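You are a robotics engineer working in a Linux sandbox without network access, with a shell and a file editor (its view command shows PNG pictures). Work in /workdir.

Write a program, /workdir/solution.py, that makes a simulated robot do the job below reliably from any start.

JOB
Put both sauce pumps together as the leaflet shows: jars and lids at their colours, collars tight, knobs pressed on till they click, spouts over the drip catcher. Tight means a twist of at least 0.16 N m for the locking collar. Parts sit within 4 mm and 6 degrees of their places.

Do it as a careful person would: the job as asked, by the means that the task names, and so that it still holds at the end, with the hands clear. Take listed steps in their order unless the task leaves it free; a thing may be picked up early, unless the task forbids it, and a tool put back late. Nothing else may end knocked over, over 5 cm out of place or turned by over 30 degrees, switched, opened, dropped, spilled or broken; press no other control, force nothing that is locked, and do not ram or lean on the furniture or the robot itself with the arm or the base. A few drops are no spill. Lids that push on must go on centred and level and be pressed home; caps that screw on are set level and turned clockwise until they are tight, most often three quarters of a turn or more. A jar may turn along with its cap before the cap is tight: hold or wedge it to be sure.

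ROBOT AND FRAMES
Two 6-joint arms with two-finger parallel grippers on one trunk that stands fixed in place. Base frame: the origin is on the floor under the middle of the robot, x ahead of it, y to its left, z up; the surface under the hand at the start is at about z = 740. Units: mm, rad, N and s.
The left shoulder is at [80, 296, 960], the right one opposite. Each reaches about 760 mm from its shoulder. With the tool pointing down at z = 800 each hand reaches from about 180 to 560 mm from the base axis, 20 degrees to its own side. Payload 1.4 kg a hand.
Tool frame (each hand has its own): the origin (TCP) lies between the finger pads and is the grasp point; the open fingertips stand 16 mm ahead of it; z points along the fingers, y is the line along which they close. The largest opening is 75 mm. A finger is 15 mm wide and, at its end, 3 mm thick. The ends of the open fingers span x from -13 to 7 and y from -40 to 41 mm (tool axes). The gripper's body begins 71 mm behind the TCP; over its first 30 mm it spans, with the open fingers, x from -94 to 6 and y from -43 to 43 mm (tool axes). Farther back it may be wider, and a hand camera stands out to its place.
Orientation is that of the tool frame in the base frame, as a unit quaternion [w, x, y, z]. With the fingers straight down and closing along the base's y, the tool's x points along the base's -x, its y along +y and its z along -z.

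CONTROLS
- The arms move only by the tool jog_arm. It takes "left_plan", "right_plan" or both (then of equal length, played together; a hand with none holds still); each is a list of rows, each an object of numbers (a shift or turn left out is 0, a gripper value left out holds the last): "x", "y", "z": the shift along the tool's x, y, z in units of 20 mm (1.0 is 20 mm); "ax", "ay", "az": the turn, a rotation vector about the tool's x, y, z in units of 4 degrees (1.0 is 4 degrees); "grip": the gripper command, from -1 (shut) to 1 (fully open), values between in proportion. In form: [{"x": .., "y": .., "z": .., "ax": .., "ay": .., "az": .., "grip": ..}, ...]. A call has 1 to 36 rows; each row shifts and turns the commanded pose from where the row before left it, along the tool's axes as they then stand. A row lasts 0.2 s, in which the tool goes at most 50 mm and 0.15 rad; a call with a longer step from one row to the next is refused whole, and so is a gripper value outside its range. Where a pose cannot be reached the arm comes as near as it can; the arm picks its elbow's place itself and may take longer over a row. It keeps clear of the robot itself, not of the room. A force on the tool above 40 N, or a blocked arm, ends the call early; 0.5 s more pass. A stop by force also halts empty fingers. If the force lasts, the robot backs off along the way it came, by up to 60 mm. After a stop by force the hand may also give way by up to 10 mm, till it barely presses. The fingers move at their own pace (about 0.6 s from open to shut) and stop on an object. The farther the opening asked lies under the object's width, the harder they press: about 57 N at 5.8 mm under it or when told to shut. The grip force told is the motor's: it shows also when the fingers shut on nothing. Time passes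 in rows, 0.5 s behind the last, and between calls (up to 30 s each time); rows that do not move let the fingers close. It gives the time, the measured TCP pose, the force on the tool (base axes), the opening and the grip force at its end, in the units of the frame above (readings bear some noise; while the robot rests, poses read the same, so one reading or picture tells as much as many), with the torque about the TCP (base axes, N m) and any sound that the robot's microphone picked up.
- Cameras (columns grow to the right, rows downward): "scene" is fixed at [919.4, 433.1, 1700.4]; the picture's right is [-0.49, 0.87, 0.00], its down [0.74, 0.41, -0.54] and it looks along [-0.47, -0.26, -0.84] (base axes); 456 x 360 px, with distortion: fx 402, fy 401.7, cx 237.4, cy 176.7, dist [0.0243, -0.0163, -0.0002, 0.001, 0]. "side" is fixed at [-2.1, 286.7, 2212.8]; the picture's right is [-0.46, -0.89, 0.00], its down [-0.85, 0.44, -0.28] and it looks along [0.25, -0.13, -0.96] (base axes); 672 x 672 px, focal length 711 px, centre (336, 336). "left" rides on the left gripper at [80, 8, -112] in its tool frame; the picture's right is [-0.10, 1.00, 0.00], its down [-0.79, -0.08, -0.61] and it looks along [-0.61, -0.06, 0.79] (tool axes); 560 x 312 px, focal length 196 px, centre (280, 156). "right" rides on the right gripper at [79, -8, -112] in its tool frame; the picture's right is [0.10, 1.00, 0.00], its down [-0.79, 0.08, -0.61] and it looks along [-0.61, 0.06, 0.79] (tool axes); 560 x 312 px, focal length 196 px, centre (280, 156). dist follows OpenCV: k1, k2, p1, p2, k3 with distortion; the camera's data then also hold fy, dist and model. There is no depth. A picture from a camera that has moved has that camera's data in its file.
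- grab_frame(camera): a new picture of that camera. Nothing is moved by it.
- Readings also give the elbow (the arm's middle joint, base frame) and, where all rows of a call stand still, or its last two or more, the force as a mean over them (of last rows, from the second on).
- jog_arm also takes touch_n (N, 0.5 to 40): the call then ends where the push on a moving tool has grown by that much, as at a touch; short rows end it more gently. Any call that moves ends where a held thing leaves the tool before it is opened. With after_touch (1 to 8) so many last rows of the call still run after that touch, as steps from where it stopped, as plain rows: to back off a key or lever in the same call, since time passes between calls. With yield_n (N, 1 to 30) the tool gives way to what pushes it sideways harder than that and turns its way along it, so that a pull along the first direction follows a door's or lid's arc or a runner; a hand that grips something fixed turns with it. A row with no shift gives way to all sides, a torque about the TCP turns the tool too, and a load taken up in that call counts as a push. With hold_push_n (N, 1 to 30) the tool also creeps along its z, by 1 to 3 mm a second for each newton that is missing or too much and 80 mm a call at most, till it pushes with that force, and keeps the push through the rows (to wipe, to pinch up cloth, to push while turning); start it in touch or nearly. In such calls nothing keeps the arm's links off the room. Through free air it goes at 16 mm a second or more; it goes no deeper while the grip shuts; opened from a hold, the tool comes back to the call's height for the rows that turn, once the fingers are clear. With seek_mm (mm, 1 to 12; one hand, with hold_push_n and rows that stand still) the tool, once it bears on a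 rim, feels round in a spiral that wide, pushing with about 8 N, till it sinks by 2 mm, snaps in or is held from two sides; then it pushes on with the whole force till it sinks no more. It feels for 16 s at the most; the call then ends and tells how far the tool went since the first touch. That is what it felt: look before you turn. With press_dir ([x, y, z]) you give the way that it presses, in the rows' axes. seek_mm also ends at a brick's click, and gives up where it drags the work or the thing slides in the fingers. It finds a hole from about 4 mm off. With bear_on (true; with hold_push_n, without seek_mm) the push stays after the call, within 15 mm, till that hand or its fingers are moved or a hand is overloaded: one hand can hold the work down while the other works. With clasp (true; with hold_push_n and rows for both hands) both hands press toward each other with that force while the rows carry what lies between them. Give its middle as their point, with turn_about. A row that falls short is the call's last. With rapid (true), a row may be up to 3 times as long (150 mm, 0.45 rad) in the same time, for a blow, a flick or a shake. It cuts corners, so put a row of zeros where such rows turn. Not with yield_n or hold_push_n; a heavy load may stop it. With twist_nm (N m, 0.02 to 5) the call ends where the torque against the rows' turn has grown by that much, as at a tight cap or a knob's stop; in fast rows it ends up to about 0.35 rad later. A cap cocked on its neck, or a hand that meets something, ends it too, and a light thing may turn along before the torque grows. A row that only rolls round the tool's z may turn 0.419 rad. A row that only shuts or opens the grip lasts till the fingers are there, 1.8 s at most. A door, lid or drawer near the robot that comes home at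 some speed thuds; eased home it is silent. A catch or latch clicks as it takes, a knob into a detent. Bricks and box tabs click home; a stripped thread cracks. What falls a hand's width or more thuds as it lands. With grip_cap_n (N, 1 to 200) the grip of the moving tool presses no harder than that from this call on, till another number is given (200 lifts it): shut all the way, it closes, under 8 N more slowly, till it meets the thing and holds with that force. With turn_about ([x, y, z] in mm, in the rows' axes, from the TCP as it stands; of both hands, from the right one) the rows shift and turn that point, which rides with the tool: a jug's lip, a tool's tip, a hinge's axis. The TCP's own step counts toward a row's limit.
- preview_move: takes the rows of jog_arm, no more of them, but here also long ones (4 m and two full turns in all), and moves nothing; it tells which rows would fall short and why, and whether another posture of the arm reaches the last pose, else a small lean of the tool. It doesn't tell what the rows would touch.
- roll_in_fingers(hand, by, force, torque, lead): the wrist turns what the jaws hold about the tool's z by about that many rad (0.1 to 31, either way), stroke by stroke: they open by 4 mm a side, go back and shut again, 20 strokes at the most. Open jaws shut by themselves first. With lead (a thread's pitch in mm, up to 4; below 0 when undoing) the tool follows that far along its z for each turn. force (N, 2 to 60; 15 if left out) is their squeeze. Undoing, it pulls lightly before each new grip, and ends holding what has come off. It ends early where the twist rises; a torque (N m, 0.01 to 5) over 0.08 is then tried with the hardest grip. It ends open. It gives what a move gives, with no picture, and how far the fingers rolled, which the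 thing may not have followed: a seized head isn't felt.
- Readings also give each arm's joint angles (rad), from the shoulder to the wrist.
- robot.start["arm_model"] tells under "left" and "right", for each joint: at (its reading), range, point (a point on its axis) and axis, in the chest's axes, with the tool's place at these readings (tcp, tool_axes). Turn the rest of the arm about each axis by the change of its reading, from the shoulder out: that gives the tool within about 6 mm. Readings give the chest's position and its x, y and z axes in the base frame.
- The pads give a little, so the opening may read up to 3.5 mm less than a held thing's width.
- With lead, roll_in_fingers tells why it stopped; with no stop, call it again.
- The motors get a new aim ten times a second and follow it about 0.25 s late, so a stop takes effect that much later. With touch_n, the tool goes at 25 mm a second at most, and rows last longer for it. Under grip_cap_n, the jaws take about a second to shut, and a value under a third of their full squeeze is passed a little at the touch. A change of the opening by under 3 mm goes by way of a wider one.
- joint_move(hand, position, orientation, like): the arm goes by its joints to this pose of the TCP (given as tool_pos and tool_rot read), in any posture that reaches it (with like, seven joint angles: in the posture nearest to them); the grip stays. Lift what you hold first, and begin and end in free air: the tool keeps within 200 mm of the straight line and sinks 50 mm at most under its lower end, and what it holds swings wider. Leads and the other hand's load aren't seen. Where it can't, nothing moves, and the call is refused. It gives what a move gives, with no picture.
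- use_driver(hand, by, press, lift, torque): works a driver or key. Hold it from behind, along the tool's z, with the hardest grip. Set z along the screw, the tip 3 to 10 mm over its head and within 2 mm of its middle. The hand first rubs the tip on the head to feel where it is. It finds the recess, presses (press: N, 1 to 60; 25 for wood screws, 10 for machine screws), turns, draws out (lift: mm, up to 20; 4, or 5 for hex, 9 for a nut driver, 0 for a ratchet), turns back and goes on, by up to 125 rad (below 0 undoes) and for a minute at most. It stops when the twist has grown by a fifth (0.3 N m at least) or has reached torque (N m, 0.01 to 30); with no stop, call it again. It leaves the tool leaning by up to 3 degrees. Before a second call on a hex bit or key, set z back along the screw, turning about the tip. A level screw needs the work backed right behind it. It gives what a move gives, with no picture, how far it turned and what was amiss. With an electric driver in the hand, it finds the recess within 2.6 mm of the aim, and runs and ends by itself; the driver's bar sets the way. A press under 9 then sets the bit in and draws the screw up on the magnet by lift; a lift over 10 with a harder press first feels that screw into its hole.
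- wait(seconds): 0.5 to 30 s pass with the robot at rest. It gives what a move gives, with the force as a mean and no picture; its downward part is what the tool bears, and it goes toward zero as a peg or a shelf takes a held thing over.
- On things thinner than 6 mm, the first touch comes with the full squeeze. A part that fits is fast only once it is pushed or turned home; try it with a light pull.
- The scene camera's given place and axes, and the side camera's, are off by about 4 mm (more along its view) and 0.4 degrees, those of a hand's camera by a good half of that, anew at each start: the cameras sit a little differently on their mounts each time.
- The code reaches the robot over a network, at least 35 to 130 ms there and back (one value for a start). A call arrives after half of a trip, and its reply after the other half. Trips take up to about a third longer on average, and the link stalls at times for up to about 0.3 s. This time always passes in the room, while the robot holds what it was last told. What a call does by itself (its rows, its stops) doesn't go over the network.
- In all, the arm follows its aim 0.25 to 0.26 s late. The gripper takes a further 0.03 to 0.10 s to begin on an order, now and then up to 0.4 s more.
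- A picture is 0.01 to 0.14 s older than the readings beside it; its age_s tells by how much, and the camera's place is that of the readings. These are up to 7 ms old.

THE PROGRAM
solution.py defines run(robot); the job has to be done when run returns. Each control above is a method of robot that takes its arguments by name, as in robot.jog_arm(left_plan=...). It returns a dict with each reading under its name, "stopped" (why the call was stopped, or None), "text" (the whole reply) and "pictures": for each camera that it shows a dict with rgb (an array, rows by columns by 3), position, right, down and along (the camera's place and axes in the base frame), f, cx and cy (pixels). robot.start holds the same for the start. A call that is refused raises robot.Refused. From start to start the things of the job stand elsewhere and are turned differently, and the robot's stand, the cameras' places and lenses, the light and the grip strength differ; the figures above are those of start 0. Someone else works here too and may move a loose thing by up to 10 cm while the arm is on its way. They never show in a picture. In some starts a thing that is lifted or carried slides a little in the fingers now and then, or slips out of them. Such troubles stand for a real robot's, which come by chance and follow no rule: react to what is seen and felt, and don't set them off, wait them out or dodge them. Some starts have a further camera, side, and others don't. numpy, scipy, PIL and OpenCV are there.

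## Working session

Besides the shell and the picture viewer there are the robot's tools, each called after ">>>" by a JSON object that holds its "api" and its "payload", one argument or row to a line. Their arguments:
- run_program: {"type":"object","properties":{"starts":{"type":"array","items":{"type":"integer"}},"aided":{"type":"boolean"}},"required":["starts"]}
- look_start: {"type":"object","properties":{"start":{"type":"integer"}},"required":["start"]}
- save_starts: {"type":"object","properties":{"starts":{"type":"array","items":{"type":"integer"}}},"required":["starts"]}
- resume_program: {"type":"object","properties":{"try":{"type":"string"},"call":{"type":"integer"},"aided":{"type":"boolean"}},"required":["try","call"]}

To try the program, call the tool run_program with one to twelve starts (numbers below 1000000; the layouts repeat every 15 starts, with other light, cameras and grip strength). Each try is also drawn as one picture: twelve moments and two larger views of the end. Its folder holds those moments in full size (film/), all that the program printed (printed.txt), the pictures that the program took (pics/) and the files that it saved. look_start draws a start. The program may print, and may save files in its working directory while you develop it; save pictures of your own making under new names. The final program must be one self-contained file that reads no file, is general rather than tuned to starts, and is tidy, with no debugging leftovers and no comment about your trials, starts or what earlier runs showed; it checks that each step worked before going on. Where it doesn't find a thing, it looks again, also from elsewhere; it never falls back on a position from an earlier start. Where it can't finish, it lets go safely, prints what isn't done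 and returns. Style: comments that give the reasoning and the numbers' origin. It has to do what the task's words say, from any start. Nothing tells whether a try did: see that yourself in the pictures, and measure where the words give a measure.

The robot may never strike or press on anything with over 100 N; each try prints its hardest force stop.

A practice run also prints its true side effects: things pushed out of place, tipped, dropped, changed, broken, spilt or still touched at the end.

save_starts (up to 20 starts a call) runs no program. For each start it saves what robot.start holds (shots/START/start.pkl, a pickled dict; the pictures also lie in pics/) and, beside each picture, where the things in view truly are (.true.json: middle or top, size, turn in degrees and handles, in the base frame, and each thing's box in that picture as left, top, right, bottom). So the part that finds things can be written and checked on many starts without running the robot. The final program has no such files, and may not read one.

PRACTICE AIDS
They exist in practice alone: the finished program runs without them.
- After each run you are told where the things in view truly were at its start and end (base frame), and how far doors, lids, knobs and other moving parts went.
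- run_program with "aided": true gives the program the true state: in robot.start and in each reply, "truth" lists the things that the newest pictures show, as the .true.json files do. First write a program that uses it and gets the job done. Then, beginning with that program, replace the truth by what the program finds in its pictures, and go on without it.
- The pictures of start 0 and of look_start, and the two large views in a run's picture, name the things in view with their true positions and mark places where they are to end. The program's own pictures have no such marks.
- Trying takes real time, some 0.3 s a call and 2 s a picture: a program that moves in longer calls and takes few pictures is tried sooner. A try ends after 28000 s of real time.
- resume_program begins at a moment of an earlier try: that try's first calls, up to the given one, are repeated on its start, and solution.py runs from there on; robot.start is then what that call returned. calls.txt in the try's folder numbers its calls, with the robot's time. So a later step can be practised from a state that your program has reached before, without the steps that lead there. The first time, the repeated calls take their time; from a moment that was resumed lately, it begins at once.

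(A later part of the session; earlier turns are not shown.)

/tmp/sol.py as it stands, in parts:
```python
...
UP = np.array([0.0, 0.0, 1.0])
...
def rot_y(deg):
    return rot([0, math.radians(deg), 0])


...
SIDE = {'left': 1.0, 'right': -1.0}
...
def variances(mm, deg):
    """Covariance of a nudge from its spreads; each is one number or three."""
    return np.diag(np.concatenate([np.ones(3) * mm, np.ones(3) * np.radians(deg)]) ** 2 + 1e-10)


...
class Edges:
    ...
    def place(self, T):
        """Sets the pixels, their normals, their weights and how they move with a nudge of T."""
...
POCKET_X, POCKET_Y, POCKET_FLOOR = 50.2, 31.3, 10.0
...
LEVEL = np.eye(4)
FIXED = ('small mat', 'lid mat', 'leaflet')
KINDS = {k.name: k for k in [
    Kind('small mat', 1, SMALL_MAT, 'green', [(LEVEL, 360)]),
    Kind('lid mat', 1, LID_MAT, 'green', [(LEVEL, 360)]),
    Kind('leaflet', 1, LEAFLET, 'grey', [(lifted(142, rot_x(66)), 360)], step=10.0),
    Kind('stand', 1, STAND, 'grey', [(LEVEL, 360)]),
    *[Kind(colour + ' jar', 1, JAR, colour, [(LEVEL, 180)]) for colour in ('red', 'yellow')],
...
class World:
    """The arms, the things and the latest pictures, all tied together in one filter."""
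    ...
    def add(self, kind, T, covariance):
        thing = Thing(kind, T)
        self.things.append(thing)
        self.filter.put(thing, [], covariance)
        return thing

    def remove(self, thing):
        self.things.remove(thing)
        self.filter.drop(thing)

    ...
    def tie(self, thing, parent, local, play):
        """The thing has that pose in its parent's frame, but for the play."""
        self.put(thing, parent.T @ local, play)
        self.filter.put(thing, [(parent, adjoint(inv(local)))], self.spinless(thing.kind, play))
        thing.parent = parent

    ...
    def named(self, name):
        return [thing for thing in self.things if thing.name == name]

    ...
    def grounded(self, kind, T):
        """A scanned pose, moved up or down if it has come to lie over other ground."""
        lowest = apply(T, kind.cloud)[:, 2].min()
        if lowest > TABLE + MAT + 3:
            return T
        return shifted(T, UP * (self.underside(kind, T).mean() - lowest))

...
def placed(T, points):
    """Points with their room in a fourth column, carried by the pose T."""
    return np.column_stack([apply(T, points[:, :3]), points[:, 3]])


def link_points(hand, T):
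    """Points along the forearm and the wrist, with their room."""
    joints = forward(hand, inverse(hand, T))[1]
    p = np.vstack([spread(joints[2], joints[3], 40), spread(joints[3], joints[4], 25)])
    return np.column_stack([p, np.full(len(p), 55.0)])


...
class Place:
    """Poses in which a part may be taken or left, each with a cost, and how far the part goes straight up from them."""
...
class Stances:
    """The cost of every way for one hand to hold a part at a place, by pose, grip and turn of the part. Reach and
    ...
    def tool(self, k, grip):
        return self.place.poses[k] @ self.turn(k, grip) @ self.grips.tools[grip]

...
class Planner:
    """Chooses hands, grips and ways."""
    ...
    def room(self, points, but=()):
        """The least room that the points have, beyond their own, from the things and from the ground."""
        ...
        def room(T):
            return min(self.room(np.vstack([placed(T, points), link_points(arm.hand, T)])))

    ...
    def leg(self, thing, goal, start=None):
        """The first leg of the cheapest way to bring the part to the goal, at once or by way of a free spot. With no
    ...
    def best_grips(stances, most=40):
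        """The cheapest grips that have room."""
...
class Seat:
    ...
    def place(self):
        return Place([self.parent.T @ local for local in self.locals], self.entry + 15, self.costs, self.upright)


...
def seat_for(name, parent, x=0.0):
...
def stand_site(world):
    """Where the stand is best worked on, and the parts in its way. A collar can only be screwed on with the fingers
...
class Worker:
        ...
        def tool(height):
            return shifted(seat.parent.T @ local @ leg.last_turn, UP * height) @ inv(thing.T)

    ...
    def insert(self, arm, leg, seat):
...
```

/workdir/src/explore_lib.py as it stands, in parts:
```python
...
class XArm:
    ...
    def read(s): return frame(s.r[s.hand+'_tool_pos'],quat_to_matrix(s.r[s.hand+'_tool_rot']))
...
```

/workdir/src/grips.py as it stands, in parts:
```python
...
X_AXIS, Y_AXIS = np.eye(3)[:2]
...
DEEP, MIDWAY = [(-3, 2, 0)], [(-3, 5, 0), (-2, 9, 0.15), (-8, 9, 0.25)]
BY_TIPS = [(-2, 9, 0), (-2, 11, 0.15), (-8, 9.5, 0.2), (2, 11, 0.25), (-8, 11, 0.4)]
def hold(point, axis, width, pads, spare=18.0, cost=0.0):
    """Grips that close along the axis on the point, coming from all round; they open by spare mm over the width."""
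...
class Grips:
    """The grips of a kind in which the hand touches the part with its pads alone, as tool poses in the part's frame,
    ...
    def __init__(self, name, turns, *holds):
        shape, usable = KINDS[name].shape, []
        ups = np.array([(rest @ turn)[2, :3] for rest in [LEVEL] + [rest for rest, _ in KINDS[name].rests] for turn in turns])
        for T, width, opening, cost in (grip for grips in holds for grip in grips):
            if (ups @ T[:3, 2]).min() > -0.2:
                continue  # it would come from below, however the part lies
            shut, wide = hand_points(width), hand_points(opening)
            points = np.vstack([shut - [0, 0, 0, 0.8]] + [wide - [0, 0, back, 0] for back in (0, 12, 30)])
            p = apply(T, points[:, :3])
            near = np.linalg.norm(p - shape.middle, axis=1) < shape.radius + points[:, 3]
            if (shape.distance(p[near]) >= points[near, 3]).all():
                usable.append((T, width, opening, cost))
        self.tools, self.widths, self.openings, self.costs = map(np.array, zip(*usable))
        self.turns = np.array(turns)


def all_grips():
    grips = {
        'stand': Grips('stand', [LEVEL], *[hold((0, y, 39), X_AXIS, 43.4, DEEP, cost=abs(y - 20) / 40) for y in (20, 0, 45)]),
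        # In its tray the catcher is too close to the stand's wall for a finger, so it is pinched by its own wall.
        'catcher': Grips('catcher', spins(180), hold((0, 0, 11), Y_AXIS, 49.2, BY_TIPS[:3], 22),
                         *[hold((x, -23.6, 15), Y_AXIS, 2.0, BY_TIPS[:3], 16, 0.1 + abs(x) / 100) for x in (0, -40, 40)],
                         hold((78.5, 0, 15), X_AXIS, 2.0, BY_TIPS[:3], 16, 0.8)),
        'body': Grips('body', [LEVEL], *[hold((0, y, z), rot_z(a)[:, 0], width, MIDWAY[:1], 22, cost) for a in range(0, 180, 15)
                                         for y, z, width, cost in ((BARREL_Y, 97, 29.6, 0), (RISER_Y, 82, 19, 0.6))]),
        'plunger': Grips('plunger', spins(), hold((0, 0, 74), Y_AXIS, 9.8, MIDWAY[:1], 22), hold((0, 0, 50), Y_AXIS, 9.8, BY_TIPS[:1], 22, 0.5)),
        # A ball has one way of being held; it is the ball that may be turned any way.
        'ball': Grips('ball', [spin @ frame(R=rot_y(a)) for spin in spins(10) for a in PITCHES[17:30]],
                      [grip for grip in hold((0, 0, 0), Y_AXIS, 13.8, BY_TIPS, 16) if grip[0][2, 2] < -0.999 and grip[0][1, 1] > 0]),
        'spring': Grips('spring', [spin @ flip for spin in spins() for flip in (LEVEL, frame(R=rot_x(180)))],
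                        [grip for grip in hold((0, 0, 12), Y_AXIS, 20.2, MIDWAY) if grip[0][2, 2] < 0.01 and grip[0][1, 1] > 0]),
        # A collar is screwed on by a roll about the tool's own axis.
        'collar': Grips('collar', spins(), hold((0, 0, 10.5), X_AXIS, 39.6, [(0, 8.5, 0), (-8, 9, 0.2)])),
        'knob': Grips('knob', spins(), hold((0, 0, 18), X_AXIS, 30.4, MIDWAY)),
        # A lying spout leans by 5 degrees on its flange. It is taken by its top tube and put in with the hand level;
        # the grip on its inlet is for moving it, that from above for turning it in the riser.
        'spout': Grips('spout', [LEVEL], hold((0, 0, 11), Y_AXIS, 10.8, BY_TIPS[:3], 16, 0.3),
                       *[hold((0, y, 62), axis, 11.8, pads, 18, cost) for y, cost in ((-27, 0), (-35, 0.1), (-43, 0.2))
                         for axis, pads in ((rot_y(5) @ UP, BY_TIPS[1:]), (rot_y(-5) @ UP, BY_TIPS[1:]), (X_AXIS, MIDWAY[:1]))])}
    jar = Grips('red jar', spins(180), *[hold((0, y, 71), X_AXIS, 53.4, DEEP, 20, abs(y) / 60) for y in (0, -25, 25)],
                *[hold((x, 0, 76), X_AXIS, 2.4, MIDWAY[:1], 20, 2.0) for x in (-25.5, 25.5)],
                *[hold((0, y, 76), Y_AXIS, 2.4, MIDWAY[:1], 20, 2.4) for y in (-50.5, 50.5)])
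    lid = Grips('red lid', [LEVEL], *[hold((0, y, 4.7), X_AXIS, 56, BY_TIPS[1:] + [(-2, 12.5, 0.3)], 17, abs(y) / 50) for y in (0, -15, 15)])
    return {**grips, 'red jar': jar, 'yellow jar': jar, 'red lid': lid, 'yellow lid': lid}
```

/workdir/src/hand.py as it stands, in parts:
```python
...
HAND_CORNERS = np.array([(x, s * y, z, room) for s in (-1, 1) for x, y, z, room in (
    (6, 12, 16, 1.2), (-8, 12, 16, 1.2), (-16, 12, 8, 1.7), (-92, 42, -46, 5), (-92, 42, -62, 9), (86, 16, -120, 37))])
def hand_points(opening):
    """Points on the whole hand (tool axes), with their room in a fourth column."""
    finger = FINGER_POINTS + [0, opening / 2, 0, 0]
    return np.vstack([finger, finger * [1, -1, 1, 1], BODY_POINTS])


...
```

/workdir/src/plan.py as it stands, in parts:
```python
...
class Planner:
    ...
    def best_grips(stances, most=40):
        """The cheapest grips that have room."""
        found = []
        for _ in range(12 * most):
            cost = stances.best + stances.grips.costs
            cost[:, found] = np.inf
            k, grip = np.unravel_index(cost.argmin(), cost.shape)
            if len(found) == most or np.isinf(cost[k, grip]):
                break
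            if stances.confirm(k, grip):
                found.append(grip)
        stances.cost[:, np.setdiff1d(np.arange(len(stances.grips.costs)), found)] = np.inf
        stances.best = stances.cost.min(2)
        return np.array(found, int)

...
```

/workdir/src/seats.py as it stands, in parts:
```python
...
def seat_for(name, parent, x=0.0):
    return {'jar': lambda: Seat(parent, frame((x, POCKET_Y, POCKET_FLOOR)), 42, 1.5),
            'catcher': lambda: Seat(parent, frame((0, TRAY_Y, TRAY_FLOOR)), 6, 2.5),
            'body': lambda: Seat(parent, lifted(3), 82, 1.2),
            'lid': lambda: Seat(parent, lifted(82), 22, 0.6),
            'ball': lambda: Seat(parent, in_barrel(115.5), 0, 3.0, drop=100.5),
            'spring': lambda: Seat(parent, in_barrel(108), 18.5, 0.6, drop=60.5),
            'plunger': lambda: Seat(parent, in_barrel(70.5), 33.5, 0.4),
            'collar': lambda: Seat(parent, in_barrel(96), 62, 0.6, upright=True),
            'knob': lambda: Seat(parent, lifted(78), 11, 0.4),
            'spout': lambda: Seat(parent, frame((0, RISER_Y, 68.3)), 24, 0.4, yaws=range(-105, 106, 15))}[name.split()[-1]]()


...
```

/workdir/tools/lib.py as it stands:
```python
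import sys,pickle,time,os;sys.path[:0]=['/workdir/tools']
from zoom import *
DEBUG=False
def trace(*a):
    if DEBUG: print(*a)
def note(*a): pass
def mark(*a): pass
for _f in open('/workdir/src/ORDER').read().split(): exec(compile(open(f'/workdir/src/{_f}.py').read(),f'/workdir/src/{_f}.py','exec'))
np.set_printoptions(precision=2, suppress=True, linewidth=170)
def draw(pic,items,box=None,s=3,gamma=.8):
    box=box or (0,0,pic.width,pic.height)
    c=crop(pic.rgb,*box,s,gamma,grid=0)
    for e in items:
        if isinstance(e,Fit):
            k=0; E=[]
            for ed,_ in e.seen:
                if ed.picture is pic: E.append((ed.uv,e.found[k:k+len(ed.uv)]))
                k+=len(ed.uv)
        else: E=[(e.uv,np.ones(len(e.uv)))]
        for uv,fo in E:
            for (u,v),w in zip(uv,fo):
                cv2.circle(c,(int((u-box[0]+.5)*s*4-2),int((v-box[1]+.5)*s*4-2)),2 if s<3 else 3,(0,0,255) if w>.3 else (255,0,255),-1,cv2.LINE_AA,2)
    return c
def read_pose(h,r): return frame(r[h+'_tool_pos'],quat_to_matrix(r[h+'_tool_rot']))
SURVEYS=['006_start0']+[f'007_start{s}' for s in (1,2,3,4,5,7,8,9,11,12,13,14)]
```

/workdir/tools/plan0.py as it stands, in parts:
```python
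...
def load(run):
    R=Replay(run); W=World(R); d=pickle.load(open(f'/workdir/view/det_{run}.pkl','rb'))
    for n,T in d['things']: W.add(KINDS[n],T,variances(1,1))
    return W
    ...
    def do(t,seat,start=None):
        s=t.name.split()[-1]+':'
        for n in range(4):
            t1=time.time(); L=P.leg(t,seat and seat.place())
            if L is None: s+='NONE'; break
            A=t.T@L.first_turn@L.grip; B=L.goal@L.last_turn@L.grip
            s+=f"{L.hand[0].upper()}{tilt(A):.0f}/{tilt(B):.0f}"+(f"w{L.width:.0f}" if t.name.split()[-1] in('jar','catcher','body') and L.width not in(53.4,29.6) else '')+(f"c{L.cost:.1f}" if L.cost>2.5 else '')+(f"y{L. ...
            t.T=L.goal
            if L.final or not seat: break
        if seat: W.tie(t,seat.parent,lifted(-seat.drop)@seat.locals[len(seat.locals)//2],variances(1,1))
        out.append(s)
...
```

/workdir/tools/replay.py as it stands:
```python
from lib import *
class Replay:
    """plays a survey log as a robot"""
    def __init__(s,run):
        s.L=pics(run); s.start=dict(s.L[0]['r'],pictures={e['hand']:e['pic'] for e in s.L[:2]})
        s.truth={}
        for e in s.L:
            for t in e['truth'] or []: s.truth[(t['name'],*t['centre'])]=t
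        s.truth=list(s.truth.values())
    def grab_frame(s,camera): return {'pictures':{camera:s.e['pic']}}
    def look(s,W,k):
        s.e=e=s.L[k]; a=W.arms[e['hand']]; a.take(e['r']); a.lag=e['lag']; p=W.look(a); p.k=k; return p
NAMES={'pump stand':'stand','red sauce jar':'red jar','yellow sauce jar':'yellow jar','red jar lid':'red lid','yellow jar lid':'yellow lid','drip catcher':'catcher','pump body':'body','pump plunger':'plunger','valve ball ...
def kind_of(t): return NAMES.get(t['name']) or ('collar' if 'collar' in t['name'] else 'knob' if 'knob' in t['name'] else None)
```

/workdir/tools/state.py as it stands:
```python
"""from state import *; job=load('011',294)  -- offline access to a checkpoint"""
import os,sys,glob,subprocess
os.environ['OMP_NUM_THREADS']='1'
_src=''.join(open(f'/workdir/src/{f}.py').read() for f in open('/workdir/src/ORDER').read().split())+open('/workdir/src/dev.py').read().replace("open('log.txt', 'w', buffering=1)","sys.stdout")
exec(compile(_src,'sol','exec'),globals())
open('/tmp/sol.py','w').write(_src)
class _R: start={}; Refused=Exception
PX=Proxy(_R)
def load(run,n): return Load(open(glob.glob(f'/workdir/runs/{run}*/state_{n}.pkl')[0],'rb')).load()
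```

```bash
cd /workdir; cat > /tmp/a.py <<'E'
import sys; sys.path.insert(0,'/workdir/tools')
from state import *
job=load('021',604); w=job.world; P=job.planner; G=P.grips['spout']
print(len(G.tools))
for T in G.tools[::6]: print(T[:3,3],T[:3,2].round(2).tolist(),T[:3,1].round(2).tolist())
body=[b for b in w.named('body') if b.parent.name=='red jar'][0]
seat=seat_for('spout',body)
for t in w.named('spout'):
    for hand in SIDE:
        a=Stances(P,hand,t,Place([t.T],20.),True); b=Stances(P,hand,t,seat.place(),False)
        print(hand,np.isfinite(a.best).sum(),np.isfinite(b.best).sum(),np.isfinite(a.best+b.best).sum(), len(P.best_grips(a)),len(P.best_grips(b)))
E
python3 /tmp/a.py
```

```text
1035
[0.7 0.  1.8] [0.14, 0.0, 0.99] [0.0, 1.0, 0.0]
[-1.9  0.   2. ] [0.42, 0.0, 0.91] [0.0, 1.0, 0.0]
[-4.4  0.   2.9] [0.65, 0.0, 0.76] [0.0, 1.0, 0.0]
[-6.5  0.   4.5] [0.84, 0.0, 0.54] [0.0, 1.0, 0.0]
[-10.   0.   6.] [0.96, 0.0, 0.28] [0.0, 1.0, 0.0]
[ 7.4  0.  16.6] [-0.91, 0.0, -0.42] [0.0, 1.0, 0.0]
[ 9.  0. 13.] [-1.0, 0.0, -0.0] [0.0, 1.0, 0.0]
[9.  0.  9.1] [-0.91, 0.0, 0.42] [0.0, 1.0, 0.0]
[7.4 0.  5.5] [-0.65, 0.0, 0.76] [0.0, 1.0, 0.0]
[6.4 0.  1.8] [-0.42, 0.0, 0.91] [0.0, 1.0, 0.0]
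[3.5 0.  0.4] [-0.14, 0.0, 0.99] [0.0, 1.0, 0.0]
[ 1.2  0.  -0.1] [-0.28, 0.0, 0.96] [0.0, -1.0, 0.0]
[4.3 0.  0.7] [-0.54, 0.0, 0.84] [0.0, -1.0, 0.0]
[7.  0.  2.3] [-0.76, 0.0, 0.65] [0.0, -1.0, 0.0]
[9.2 0.  4.6] [-0.91, 0.0, 0.42] [0.0, -1.0, 0.0]
[10.5  0.   4.4] [-0.99, 0.0, -0.14] [0.0, -1.0, 0.0]
[-8.6  0.  14.3] [0.99, 0.0, -0.14] [0.0, -1.0, 0.0]
[-9.2  0.  10.4] [0.96, 0.0, 0.28] [0.0, -1.0, 0.0]
[-8.1  0.   6.6] [0.76, 0.0, 0.65] [0.0, -1.0, 0.0]
[-11.9   0.    7.3] [0.54, 0.0, 0.84] [0.0, -1.0, 0.0]
[-10.4   0.    4.1] [0.28, 0.0, 0.96] [0.0, -1.0, 0.0]
[-11. -29.  63.] [1.0, 0.0, -0.09] [0.09, 0.0, 1.0]
[-11.1 -28.2  63. ] [0.96, 0.28, -0.08] [0.09, 0.0, 1.0]
[-12.3 -25.4  63.1] [0.84, 0.54, -0.07] [0.09, 0.0, 1.0]
[  0.2 -39.4  62. ] [-0.65, 0.76, 0.06] [0.09, 0.0, 1.0]
[  3.1 -40.2  61.7] [-0.75, 0.65, 0.07] [0.09, 0.0, 1.0]
[  5.3 -38.2  61.5] [-0.91, 0.42, 0.08] [0.09, 0.0, 1.0]
[  8.3 -37.8  61.3] [-0.96, 0.28, 0.08] [0.09, 0.0, 1.0]
[  9.5 -35.   61.2] [-1.0, 0.0, 0.09] [0.09, 0.0, 1.0]
[ 12.8 -31.6  60.9] [-0.96, -0.28, 0.08] [0.09, 0.0, 1.0]
[ -8.1 -19.4  62.7] [0.84, -0.54, -0.07] [0.09, 0.0, 1.0]
[ -6.8 -16.6  62.6] [0.96, -0.28, -0.08] [0.09, 0.0, 1.0]
[ -9.7 -17.5  62.8] [0.99, -0.14, -0.09] [0.09, 0.0, 1.0]
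[-12.  -33.4  63. ] [0.99, -0.14, -0.09] [-0.09, 0.0, -1.0]
[  7.  -18.3  61.4] [-0.75, -0.65, 0.07] [-0.09, 0.0, -1.0]
[ 10.  -22.   61.1] [-0.96, -0.28, 0.08] [-0.09, 0.0, -1.0]
[ 11.1 -27.4  61. ] [-0.99, -0.14, 0.09] [-0.09, 0.0, -1.0]
[ 11.1 -26.6  61. ] [-0.99, 0.14, 0.09] [-0.09, 0.0, -1.0]
[ 10.  -32.   61.1] [-0.96, 0.28, 0.08] [-0.09, 0.0, -1.0]
[ -7.6 -35.2  62.7] [0.54, 0.84, -0.05] [-0.09, 0.0, -1.0]
[ -1.9 -39.3  62.2] [0.75, 0.65, -0.07] [-0.09, 0.0, -1.0]
[ -4.9 -39.7  62.4] [0.84, 0.54, -0.07] [-0.09, 0.0, -1.0]
[ -6.8 -37.4  62.6] [0.96, 0.28, -0.08] [-0.09, 0.0, -1.0]
[ -9.7 -36.5  62.8] [0.99, 0.14, -0.09] [-0.09, 0.0, -1.0]
[-10.5 -20.4  61.1] [0.99, 0.14, 0.09] [-0.09, 0.0, 1.0]
[-12.8 -22.4  60.9] [0.96, 0.28, 0.08] [-0.09, 0.0, 1.0]
[  5.7 -36.6  62.5] [-0.65, 0.76, -0.06] [-0.09, 0.0, 1.0]
[  9.6 -32.7  62.8] [-0.75, 0.65, -0.07] [-0.09, 0.0, 1.0]
[  9.1 -33.4  62.8] [-0.91, 0.42, -0.08] [-0.09, 0.0, 1.0]
[ 11.1 -28.2  63. ] [-0.96, 0.28, -0.08] [-0.09, 0.0, 1.0]
[ 11. -29.  63.] [-1.0, 0.0, -0.09] [-0.09, 0.0, 1.0]
[ 11.3 -32.   63. ] [-0.96, -0.28, -0.08] [-0.09, 0.0, 1.0]
[ -9.6 -21.3  61.2] [0.75, -0.65, 0.07] [-0.09, 0.0, 1.0]
[ -6.8 -16.6  61.4] [0.96, -0.28, 0.08] [-0.09, 0.0, 1.0]
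[ -9.7 -17.5  61.2] [0.99, -0.14, 0.09] [-0.09, 0.0, 1.0]
[-12.  -33.4  61. ] [0.99, -0.14, 0.09] [0.09, 0.0, -1.0]
[  7.  -18.3  62.6] [-0.75, -0.65, -0.07] [0.09, 0.0, -1.0]
[ 10.8 -24.2  62.9] [-0.91, -0.42, -0.08] [0.09, 0.0, -1.0]
[  8.2 -17.7  62.7] [-0.99, -0.14, -0.09] [0.09, 0.0, -1.0]
[ 11. -19.  63.] [-1.0, 0.0, -0.09] [0.09, 0.0, -1.0]
[ 11.3 -22.   63. ] [-0.96, 0.28, -0.08] [0.09, 0.0, -1.0]
[ 13.5 -26.2  63.2] [-0.84, 0.54, -0.07] [0.09, 0.0, -1.0]
[ -8.7 -34.   61.2] [0.65, 0.76, 0.06] [0.09, 0.0, -1.0]
[ -8.1 -34.6  61.3] [0.84, 0.54, 0.07] [0.09, 0.0, -1.0]
[-10.8 -29.8  61.1] [0.91, 0.42, 0.08] [0.09, 0.0, -1.0]
[-10.6 -30.5  61.1] [0.99, 0.14, 0.09] [0.09, 0.0, -1.0]
[  0.  -21.2  62.2] [0.0, -0.84, -0.54] [1.0, 0.0, 0.0]
[  0.  -23.3  66.5] [0.0, -0.14, -0.99] [1.0, 0.0, 0.0]
[  0.  -28.   67.7] [0.0, 0.65, -0.76] [1.0, 0.0, 0.0]
[  0.  -32.8  61.3] [0.0, 0.91, -0.42] [-1.0, 0.0, 0.0]
[  0.  -31.3  66. ] [0.0, 0.28, -0.96] [-1.0, 0.0, 0.0]
[  0.  -26.8  67.8] [0.0, -0.54, -0.84] [-1.0, 0.0, 0.0]
[-11. -33.  63.] [1.0, 0.0, -0.09] [0.09, 0.0, 1.0]
[-10.6 -38.5  62.9] [0.99, 0.14, -0.09] [0.09, 0.0, 1.0]
[-13.3 -32.3  63.2] [0.91, 0.42, -0.08] [0.09, 0.0, 1.0]
[  8.1 -42.6  61.3] [-0.84, 0.54, 0.07] [0.09, 0.0, 1.0]
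[ 10.8 -37.8  61.1] [-0.91, 0.42, 0.08] [0.09, 0.0, 1.0]
[ 10.6 -38.5  61.1] [-0.99, 0.14, 0.09] [0.09, 0.0, 1.0]
[ 11. -33.  61.] [-1.0, 0.0, 0.09] [0.09, 0.0, 1.0]
[ 11.1 -33.8  61. ] [-0.96, -0.28, 0.08] [0.09, 0.0, 1.0]
[ -7.6 -26.8  62.7] [0.54, -0.84, -0.05] [0.09, 0.0, 1.0]
[ -3.1 -21.8  62.3] [0.75, -0.65, -0.07] [0.09, 0.0, 1.0]
[ -5.3 -23.8  62.5] [0.91, -0.42, -0.08] [0.09, 0.0, 1.0]
[ -8.3 -24.2  62.7] [0.96, -0.28, -0.08] [0.09, 0.0, 1.0]
[ -9.5 -43.   62.8] [1.0, -0.0, -0.09] [-0.09, 0.0, -1.0]
[-12.  -41.4  63. ] [0.99, -0.14, -0.09] [-0.09, 0.0, -1.0]
[-13.3 -37.7  63.2] [0.91, -0.42, -0.08] [-0.09, 0.0, -1.0]
[  9.6 -29.3  61.2] [-0.75, -0.65, 0.07] [-0.09, 0.0, -1.0]
[  9.1 -28.6  61.2] [-0.91, -0.42, 0.08] [-0.09, 0.0, -1.0]
[ 11.1 -33.8  61. ] [-0.96, -0.28, 0.08] [-0.09, 0.0, -1.0]
[ 11. -33.  61.] [-1.0, 0.0, 0.09] [-0.09, 0.0, -1.0]
[ 10.6 -38.5  61.1] [-0.99, 0.14, 0.09] [-0.09, 0.0, -1.0]
[ -6.4 -44.2  62.6] [0.41, 0.91, -0.04] [-0.09, 0.0, -1.0]
[ -1.9 -47.3  62.2] [0.75, 0.65, -0.07] [-0.09, 0.0, -1.0]
[ -4.9 -47.7  62.4] [0.84, 0.54, -0.07] [-0.09, 0.0, -1.0]
[ -6.8 -45.4  62.6] [0.96, 0.28, -0.08] [-0.09, 0.0, -1.0]
[ -9.7 -44.5  62.8] [0.99, 0.14, -0.09] [-0.09, 0.0, -1.0]
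[-10.5 -28.4  61.1] [0.99, 0.14, 0.09] [-0.09, 0.0, 1.0]
[-13.3 -32.3  60.8] [0.91, 0.42, 0.08] [-0.09, 0.0, 1.0]
[  7.  -43.7  62.6] [-0.75, 0.65, -0.07] [-0.09, 0.0, 1.0]
[ 10.3 -39.3  62.9] [-0.84, 0.54, -0.07] [-0.09, 0.0, 1.0]
[ 10.  -40.   62.9] [-0.96, 0.28, -0.08] [-0.09, 0.0, 1.0]
[ 11.1 -34.6  63. ] [-0.99, 0.14, -0.09] [-0.09, 0.0, 1.0]
[ 11.1 -35.4  63. ] [-0.99, -0.14, -0.09] [-0.09, 0.0, 1.0]
[ 10.  -30.   62.9] [-0.96, -0.28, -0.08] [-0.09, 0.0, 1.0]
[ -8.7 -28.   61.2] [0.65, -0.76, 0.06] [-0.09, 0.0, 1.0]
[ -3.7 -23.1  61.7] [0.84, -0.54, 0.07] [-0.09, 0.0, 1.0]
[ -6.7 -23.2  61.4] [0.91, -0.42, 0.08] [-0.09, 0.0, 1.0]
[ -8.2 -25.7  61.3] [0.99, -0.14, 0.09] [-0.09, 0.0, 1.0]
[-11. -43.  61.] [1.0, -0.0, 0.09] [0.09, 0.0, -1.0]
[-11.3 -40.   61. ] [0.96, -0.28, 0.08] [0.09, 0.0, -1.0]
[  5.7 -25.4  62.5] [-0.65, -0.76, -0.06] [0.09, 0.0, -1.0]
[  8.1 -27.4  62.7] [-0.84, -0.54, -0.07] [0.09, 0.0, -1.0]
[ 10.8 -32.2  62.9] [-0.91, -0.42, -0.08] [0.09, 0.0, -1.0]
[ 10.6 -31.5  62.9] [-0.99, -0.14, -0.09] [0.09, 0.0, -1.0]
[ 11. -37.  63.] [-1.0, 0.0, -0.09] [0.09, 0.0, -1.0]
[ 11.1 -36.2  63. ] [-0.96, 0.28, -0.08] [0.09, 0.0, -1.0]
[ -5.7 -44.6  61.5] [0.65, 0.76, 0.06] [0.09, 0.0, -1.0]
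[-10.3 -39.3  61.1] [0.84, 0.54, 0.07] [0.09, 0.0, -1.0]
[-10.  -40.   61.1] [0.96, 0.28, 0.08] [0.09, 0.0, -1.0]
[-11.1 -34.6  61. ] [0.99, 0.14, 0.09] [0.09, 0.0, -1.0]
[  0.  -29.5  63.8] [0.0, -0.65, -0.76] [1.0, 0.0, 0.0]
[  0.  -32.7  67.4] [0.0, 0.14, -0.99] [1.0, 0.0, 0.0]
[  0.  -37.6  67.2] [0.0, 0.84, -0.54] [1.0, 0.0, 0.0]
[  0.  -40.7  63. ] [0.0, 0.76, -0.65] [-1.0, 0.0, 0.0]
[  0. -38.  67.] [0.0, 0.0, -1.0] [-1.0, 0.0, 0.0]
[  0.  -33.2  67.5] [0.0, -0.76, -0.65] [-1.0, 0.0, 0.0]
[-11. -35.  63.] [1.0, 0.0, -0.09] [0.09, 0.0, 1.0]
[  9.6 -48.7  61.2] [-0.75, 0.65, 0.07] [0.09, 0.0, 1.0]
[ 11.1 -44.2  61. ] [-0.96, 0.28, 0.08] [0.09, 0.0, 1.0]
[ 11. -51.  61.] [-1.0, 0.0, 0.09] [0.09, 0.0, 1.0]
[ 11.3 -48.   61. ] [-0.96, -0.28, 0.08] [0.09, 0.0, 1.0]
[ -4.2 -32.7  62.4] [0.54, -0.84, -0.05] [0.09, 0.0, 1.0]
[ -8.7 -36.   62.8] [0.65, -0.76, -0.06] [0.09, 0.0, 1.0]
[ -8.1 -35.4  62.7] [0.84, -0.54, -0.07] [0.09, 0.0, 1.0]
[-10.8 -40.2  62.9] [0.91, -0.42, -0.08] [0.09, 0.0, 1.0]
[-10.6 -39.5  62.9] [0.99, -0.14, -0.09] [0.09, 0.0, 1.0]
[-11. -41.  63.] [1.0, -0.0, -0.09] [-0.09, 0.0, -1.0]
[-11.1 -41.8  63. ] [0.96, -0.28, -0.08] [-0.09, 0.0, -1.0]
[-13.5 -43.8  63.2] [0.84, -0.54, -0.07] [-0.09, 0.0, -1.0]
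[  1.2 -29.4  61.9] [-0.65, -0.76, 0.06] [-0.09, 0.0, -1.0]
[  3.7 -31.1  61.7] [-0.84, -0.54, 0.07] [-0.09, 0.0, -1.0]
[  6.7 -31.2  61.4] [-0.91, -0.42, 0.08] [-0.09, 0.0, -1.0]
[  8.2 -33.7  61.3] [-0.99, -0.14, 0.09] [-0.09, 0.0, -1.0]
[ 12.8 -38.4  60.9] [-0.96, 0.28, 0.08] [-0.09, 0.0, -1.0]
[-10.3 -47.3  62.9] [0.84, 0.54, -0.07] [-0.09, 0.0, -1.0]
[ -8.2 -52.3  62.7] [0.99, 0.14, -0.09] [-0.09, 0.0, -1.0]
[-12.  -36.6  61. ] [0.99, 0.14, 0.09] [-0.09, 0.0, 1.0]
[  8.1 -50.6  62.7] [-0.84, 0.54, -0.07] [-0.09, 0.0, 1.0]
[ 10.6 -46.5  62.9] [-0.99, 0.14, -0.09] [-0.09, 0.0, 1.0]
[ 11. -41.  63.] [-1.0, 0.0, -0.09] [-0.09, 0.0, 1.0]
[ 11.1 -41.8  63. ] [-0.96, -0.28, -0.08] [-0.09, 0.0, 1.0]
[ 13.5 -43.8  63.2] [-0.84, -0.54, -0.07] [-0.09, 0.0, 1.0]
[ -1.2 -29.4  61.9] [0.65, -0.76, 0.06] [-0.09, 0.0, 1.0]
[ -3.7 -31.1  61.7] [0.84, -0.54, 0.07] [-0.09, 0.0, 1.0]
[ -6.7 -31.2  61.4] [0.91, -0.42, 0.08] [-0.09, 0.0, 1.0]
[ -8.2 -33.7  61.3] [0.99, -0.14, 0.09] [-0.09, 0.0, 1.0]
[-11.1 -43.4  61. ] [0.99, -0.14, 0.09] [0.09, 0.0, -1.0]
[-10.  -38.   61.1] [0.96, -0.28, 0.08] [0.09, 0.0, -1.0]
[ -1.6 -30.7  61.9] [-0.54, -0.84, -0.05] [0.09, 0.0, -1.0]
[  1.2 -29.4  62.1] [-0.65, -0.76, -0.06] [0.09, 0.0, -1.0]
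[  3.7 -31.1  62.3] [-0.84, -0.54, -0.07] [0.09, 0.0, -1.0]
[  6.7 -31.2  62.6] [-0.91, -0.42, -0.08] [0.09, 0.0, -1.0]
[  8.2 -33.7  62.7] [-0.99, -0.14, -0.09] [0.09, 0.0, -1.0]
[ 10.5 -36.4  62.9] [-0.99, 0.14, -0.09] [0.09, 0.0, -1.0]
[ -8.1 -50.6  61.3] [0.84, 0.54, 0.07] [0.09, 0.0, -1.0]
[-10.6 -46.5  61.1] [0.99, 0.14, 0.09] [0.09, 0.0, -1.0]
[  0.  -37.5  63.8] [0.0, -0.65, -0.76] [1.0, 0.0, 0.0]
[  0.  -40.7  67.4] [0.0, 0.14, -0.99] [1.0, 0.0, 0.0]
[  0.  -45.6  67.2] [0.0, 0.84, -0.54] [1.0, 0.0, 0.0]
[  0.  -48.7  63. ] [0.0, 0.76, -0.65] [-1.0, 0.0, 0.0]
[  0. -46.  67.] [0.0, 0.0, -1.0] [-1.0, 0.0, 0.0]
[  0.  -41.2  67.5] [0.0, -0.76, -0.65] [-1.0, 0.0, 0.0]
left 0 1123 0 0 40
right 88 1993 35 7 38
left 0 1123 0 0 40
right 43 1993 7 29 38
```

```bash
cd /workdir; python3 - <<'E'
p='src/grips.py'; s=open(p).read()
s=s.replace("""        self.turns = np.array(turns)
""","""        self.turns = np.array(turns)
        # Which of them can take the part from level ground, or leave it there.
        heights = np.array([(rest @ turn)[2] for rest, _ in KINDS[name].rests for turn in turns]) @ self.tools
        self.grounded = ((heights[..., :3] @ HAND_CORNERS[:, :3].T + heights[..., 3:] - HAND_CORNERS[:, 3]).min(2) > -2).any(1)
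""")
open(p,'w').write(s)
p='src/plan.py'; s=open(p).read()
s=s.replace("""            cost = stances.best + stances.grips.costs
""","""            cost = np.where(stances.grips.grounded, stances.best + stances.grips.costs, np.inf)
""")
open(p,'w').write(s)
E
cd tools; (timeout 500 python3 plan0.py "range(0,13,2)" > /tmp/p0.txt 2>&1 & timeout 500 python3 plan0.py "range(1,13,2)" > /tmp/p1.txt 2>&1; wait); cat /tmp/p0.txt /tmp/p1.txt | sed -E 's/(catcher|jar|lid|plunger|knob|body|ball|spring|collar):([LR][^ ]* )+ //g' | paste - - | cut -c1-200
```

```text
006_start0 stand [484. 164.] -> [344. 134.] ['ball', 'spring'] 0.8	    spout:NONE spout:NONE 28
007_start2 stand [437. 175.] -> [407. 185.] [] 0.7	    spout:NONE spout:NONE 17
007_start4 stand [518.  53.] -> [408.  83.] [] 0.0	    collar:NONE spout:NONE 7
007_start7 stand [431.  68.] -> [301.  68.] [] 0.1	    spring:NONE spout:NONE spout:NONE 22
007_start9 stand [383.  62.] -> [343.  82.] [] 0.1	    spout:NONE spout:NONE 14
007_start12 stand [542.  99.] -> [402. 129.] ['spring'] 0.1	    spout:NONE spout:NONE 16
007_start14 stand [456. 118.] -> [296.  88.] ['spring'] 0.7	    spout:NONE spout:NONE 16
007_start1 stand [561. 171.] -> [391. 151.] ['spring', 'ball'] 0.3	    spout:NONE spout:NONE 22
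007_start3 stand [479. 109.] -> [349.  99.] ['ball', 'spring', 'spring'] 0.3	    spout:NONE spout:NONE 19
007_start5 stand [501.  82.] -> [401. 102.] [] 0.0	    spout:NONE spout:R11/85c4.8y15  15
007_start8 stand [374. 105.] -> [294.  95.] [] 0.0	    spout:NONE spout:NONE 11
007_start11 stand [508. 216.] -> [398. 196.] ['spring'] 0.5	    spout:NONE spout:NONE 16
007_start13 stand [294. 120.] -> [294. 120.] [] 0.0	    knob:NONE 3
```

```bash
cd /workdir; cat > /tmp/a.py <<'E'
import sys; sys.path.insert(0,'/workdir/tools')
from state import *
job=load('021',604); w=job.world; P=job.planner; G=P.grips['spout']
body=[b for b in w.named('body') if b.parent.name=='red jar'][0]
seat=seat_for('spout',body); t=w.named('spout')[1]
def who(pts):
    out=[]
    for th in w.things:
        if th is t: continue
        f=P.room(pts,[x for x in w.things if x is not th])[0]
        if f<0: out.append(th.name)
    return ','.join(out) if len(out)<10 else 'plate'
from collections import Counter
top=G.grounded&(G.tools[:,2,3]>50)
print(len(G.tools),G.grounded.sum(),top.sum())
for hand in SIDE:
    b=Stances(P,hand,t,seat.place(),False)
    for k in range(0,15):
        gs=np.flatnonzero(np.isfinite(b.best[k])&top); c=Counter()
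        for g in gs[::8]:
            T=b.tool(k,g); c[who(placed(T,hand_points(10)))+'|'+who(link_points(hand,T))]+=1
        print(hand,k*15-105,len(gs),dict(c.most_common(4)))
E
python3 /tmp/a.py | cut -c1-200
```

```text
1035 170 108
left -105 0 {}
left -90 0 {}
left -75 0 {}
left -60 0 {}
left -45 0 {}
left -30 0 {}
left -15 0 {}
left 0 0 {}
left 15 0 {}
left 30 0 {}
left 45 0 {}
left 60 0 {}
left 75 0 {}
left 90 0 {}
left 105 0 {}
right -105 0 {}
right -90 8 {'plate|plate': 1}
right -75 14 {'plate|plate': 2}
right -60 8 {'plate|plate': 1}
right -45 3 {'plate|plate': 1}
right -30 0 {}
right -15 0 {}
right 0 0 {}
right 15 0 {}
right 30 0 {}
right 45 0 {}
right 60 0 {}
right 75 0 {}
right 90 0 {}
right 105 0 {}
```

```bash
cd /workdir; python3 - <<'E'
p='src/grips.py'; s=open(p).read()
a=s.index("        # A lying spout leans"); b=s.index("    jar = Grips(")
s=s[:a]+"""        # A spout lies on its side and has to be stood up, so the hand leans one way to take it and the other way to put
        # it in. That can be done by its flange alone; the top tube serves to move it, and to turn it in the riser.
        'spout': Grips('spout', [LEVEL], hold((0, 0, 26), Y_AXIS, 18, [(-2, 9, 0), (0, 11, 0.1), (-7, 9, 0.2)], 14),
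                       *[hold((0, y, 62), axis, 11.8, pads, 18, 0.3) for y in (-27, -35, -43)
                         for axis, pads in ((rot_y(5) @ UP, BY_TIPS[1:]), (rot_y(-5) @ UP, BY_TIPS[1:]), (X_AXIS, MIDWAY[:1]))])}
"""+s[b:]
open(p,'w').write(s)
E
cat > tools/plan1.py <<'E'
from replay import *
def tilt(T): return math.degrees(math.acos(-T[2,2]))
G=all_grips(); import lib; lib.all_grips=lambda:G
for i in eval(sys.argv[1]):
    run=SURVEYS[i]; R=Replay(run); W=World(R); d=pickle.load(open(f'/workdir/view/det_{run}.pkl','rb'))
    for n,T in d['things']: W.add(KINDS[n],T,variances(1,1))
    P=Planner(W); out=[]; t0=time.time()
    st=W.named('stand')[0]; st.T=stand_site(W)[0]
    for t in list(W.things):
        if t.name not in FIXED+('stand','spout'): W.remove(t)
    def put(n,parent,x=0):
        s=seat_for(n,parent,x); t=W.add(KINDS[n],np.eye(4),variances(1,1)); W.tie(t,parent,s.locals[0],variances(1,1)); return t
    put('catcher',st); B=[]
    for c,x in(('red',-POCKET_X),('yellow',POCKET_X)):
        b=put('body',put(c+' jar',st,x)); put(c+' lid',b); put('collar',b); put('knob',put('plunger',b)); B.append(b)
    for t,b in zip(sorted(W.named('spout'),key=lambda t:t.T[0,3]),B):
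        seat=seat_for('spout',b); s=f'{t.T[:2,3].round()}'
        for n in range(4):
            t1=time.time(); L=P.leg(t,seat.place())
            if L is None: s+='NONE'; break
            A=t.T@L.first_turn@L.grip; E=L.goal@L.last_turn@L.grip
            s+=f"{L.hand[0].upper()}{tilt(A):.0f}/{tilt(E):.0f}w{L.width:.0f}c{L.cost:.1f}"+(f"y{L.choice*15-105}{'U' if E[2,0]>0 else 'D'}" if L.final else '')+(f"[{time.time()-t1:.0f}s]" if time.time()-t1>5 else '')+' '
            t.T=L.goal
            if L.final: break
        if L:
            S=P.leg(t,Place([b.T@seat.locals[7]],0.),Place([t.T],0.)); s+=f'sw{S.hand[0]}{tilt(t.T@S.grip):.0f}w{S.width:.0f}' if S else 'swNONE'
        W.tie(t,b,seat.locals[7],variances(1,1)); out.append(s)
    print(run[4:],st.T[:2,3].round(),' | '.join(out),round(time.time()-t0),flush=True)
E
cat > tools/two.sh <<'E'
cd /workdir/tools; (timeout 560 python3 $1 "range(0,13,2)" > /tmp/p0.txt 2>&1 & timeout 560 python3 $1 "range(1,13,2)" > /tmp/p1.txt 2>&1; wait); cat /tmp/p0.txt /tmp/p1.txt
E
bash tools/two.sh plan1.py
```

```text
start0 [344. 134.] [ 442. -196.]NONE | [ 607. -224.]NONE 5
start2 [407. 185.] [ 626. -345.]NONE | [ 688. -258.]NONE 6
start4 [408.  83.] [ 599. -297.]NONE 2
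start7 [301.  68.] [ 552. -344.]NONE | [ 597. -357.]NONE 4
start9 [343.  82.] [ 470. -265.]NONE | [ 529. -294.]NONE 5
start12 [402. 129.] [ 554. -338.]NONE | [ 648. -469.]NONE 5
start14 [296.  88.] [ 386. -199.]NONE | [ 647. -331.]NONE 4
start1 [391. 151.] [ 585. -298.]NONE | [ 607. -210.]NONE 6
start3 [349.  99.] [ 449. -150.]NONE | [ 528. -275.]NONE 5
start5 [401. 102.] [ 531. -382.]NONE | [ 650. -219.]R11/85w12c4.9y15D swl8w12 4
start8 [294.  95.] [ 474. -312.]NONE | [ 533. -201.]NONE 4
start11 [398. 196.] [ 516. -180.]NONE | [ 532. -111.]NONE 5
start13 [294. 120.] [ 492. -274.]NONE | [ 524. -147.]R15/86w12c5.3y90D swl8w12 3
```

```bash
cd /workdir; cat > /tmp/a.py <<'E'
import sys; sys.path.insert(0,'/workdir/tools')
from state import *
job=load('021',604); w=job.world; P=job.planner; G=P.grips['spout']
body=[b for b in w.named('body') if b.parent.name=='red jar'][0]
seat=seat_for('spout',body); t=w.named('spout')[1]
def who(pts):
    out=[]
    for th in w.things:
        if th is t: continue
        f=P.room(pts,[x for x in w.things if x is not th])[0]
        if f<0: out.append(th.name)
    return ','.join(out) if len(out)<10 else 'plate'
from collections import Counter
top=G.grounded&(G.widths>15)
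print(len(G.tools),G.grounded.sum(),top.sum(), sorted({(round(math.degrees(math.acos(-T[2,2]))),'U' if T[2,0]>0 else 'D') for T in G.tools[top]}))
for hand in SIDE:
    b=Stances(P,hand,t,seat.place(),False)
    for k in range(1,15,2):
        gs=np.flatnonzero(np.isfinite(b.best[k])&top); c=Counter()
        for g in gs[::3]:
            T=b.tool(k,g); c[who(placed(T,hand_points(16)))+'|'+who(link_points(hand,T))]+=1
        print(hand,k*15-105,len(gs),dict(c.most_common(4)))
E
python3 /tmp/a.py | cut -c1-200
```

```text
1097 192 84 [(49, 'U'), (57, 'U'), (65, 'D'), (65, 'U'), (74, 'D'), (74, 'U'), (82, 'D'), (82, 'U'), (90, 'D'), (90, 'U'), (98, 'D'), (98, 'U'), (106, 'D'), (106, 'U'), (115, 'D'), (115, 'U'), (123, '
left -90 0 {}
left -60 7 {'red lid,body|': 1, 'plate|plate': 1, 'plate|': 1}
left -30 4 {'red lid,yellow lid,yellow jar,body,body|': 1, 'red lid,body,collar|': 1}
left 0 6 {'red lid,body|': 1, 'red jar,red lid,body|': 1}
left 30 6 {'red lid,body|': 2}
left 60 0 {}
left 90 0 {}
right -90 9 {'plate|': 2, 'red lid,body|': 1}
right -60 6 {'red lid,stand,catcher,body|': 1, 'plate|': 1}
right -30 6 {'red lid,yellow lid,stand,catcher,body,body|': 1, 'red lid,catcher,body|': 1}
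right 0 6 {'plate|': 1, 'red lid,yellow lid,yellow jar,stand,body,plunger,knob,collar|': 1}
right 30 8 {'red lid,yellow lid,yellow jar,body,body,plunger,knob,spring,collar|knob': 1, 'plate|knob': 1, 'plate|plunger,knob': 1}
right 60 0 {}
right 90 9 {'plate|': 2, 'red lid,body|': 1}
```

```bash
cd /workdir; sed -i "s/frame((0, RISER_Y, 68.3)), 24, 0.4, yaws/frame((0, RISER_Y, 81.3)), 11, 0.4, 13, yaws/" src/seats.py; sed -i "s/t.T=L.goal$/t.T=lifted(-13*L.final)@L.goal/; s/b.T@seat.locals\[7\]/b.T@lifted(-13)@seat.locals[7]/; s/W.tie(t,b,seat.locals\[7\]/W.tie(t,b,lifted(-13)@seat.locals[7]/" tools/plan1.py; python3 /tmp/a.py | cut -c1-200; bash tools/two.sh plan1.py
```

```text
1097 192 84 [(49, 'U'), (57, 'U'), (65, 'D'), (65, 'U'), (74, 'D'), (74, 'U'), (82, 'D'), (82, 'U'), (90, 'D'), (90, 'U'), (98, 'D'), (98, 'U'), (106, 'D'), (106, 'U'), (115, 'D'), (115, 'U'), (123, '
left -90 1 {'plate|': 1}
left -60 7 {'|': 1, 'plate|plate': 1, 'plate|': 1}
left -30 4 {'yellow lid,yellow jar|': 1, '|': 1}
left 0 6 {'|': 1, 'red lid|': 1}
left 30 6 {'|': 2}
left 60 0 {}
left 90 1 {'plate|': 1}
right -90 10 {'plate|': 3, '|': 1}
right -60 7 {'plate|': 2, '|': 1}
right -30 7 {'stand,catcher|': 1, '|': 1, 'body|': 1}
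right 0 7 {'yellow lid,yellow jar,stand,body,plunger,knob,collar|': 1, 'yellow lid,yellow jar,stand,plunger,knob|': 1, 'yellow lid,yellow jar,body,plunger,knob|': 1}
right 30 9 {'yellow lid,yellow jar,body,plunger,knob,collar|knob': 1, 'plate|knob': 1, 'yellow lid,yellow jar,stand,body,plunger,knob,knob,spring,collar|knob': 1}
right 60 0 {}
right 90 10 {'plate|': 4}
start0 [344. 134.] [ 442. -196.]R3/5w18c4.3 L46/49w18c2.7y0U swl8w12 | [ 607. -224.]NONE 8
start2 [407. 185.] [ 626. -345.]NONE | [ 688. -258.]NONE 5
start4 [408.  83.] [ 599. -297.]NONE 3
start7 [301.  68.] [ 552. -344.]NONE | [ 597. -357.]R22/74w18c3.5y0D swl8w12 10
start9 [343.  82.] [ 470. -265.]R3/3w18c4.6 L46/49w18c2.7y0U swl8w12 | [ 529. -294.]R6/8w12c5.7[6s] R21/74w18c3.1y0D swl8w12 13
start12 [402. 129.] [ 554. -338.]R3/5w18c4.5 L46/49w18c2.8y0U swl8w12 | [ 648. -469.]NONE 8
start14 [296.  88.] [ 386. -199.]R3/3w18c4.2 L46/49w18c2.7y0U swl8w12 | [ 647. -331.]NONE 7
start1 [391. 151.] [ 585. -298.]R23/28w18c5.0 L46/49w18c2.7y0U swl8w12 | [ 607. -210.]R46/49w18c4.1y75U swr25w12 8
start3 [349.  99.] [ 449. -150.]R1/3w18c4.2 L46/49w18c2.7y0U swl8w12 | [ 528. -275.]NONE 7
start5 [401. 102.] [ 531. -382.]R4/5w18c4.5 L46/49w18c2.8y0U swl8w12 | [ 650. -219.]R11/85w12c4.8y15D swl8w12 6
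start8 [294.  95.] [ 474. -312.]NONE | [ 533. -201.]R5/5w18c5.8 R46/49w18c3.8y75U swr16w12 7
start11 [398. 196.] [ 516. -180.]NONE | [ 532. -111.]NONE 5
start13 [294. 120.] [ 492. -274.]NONE | [ 524. -147.]R15/86w12c5.3y90D swl8w12 4
```

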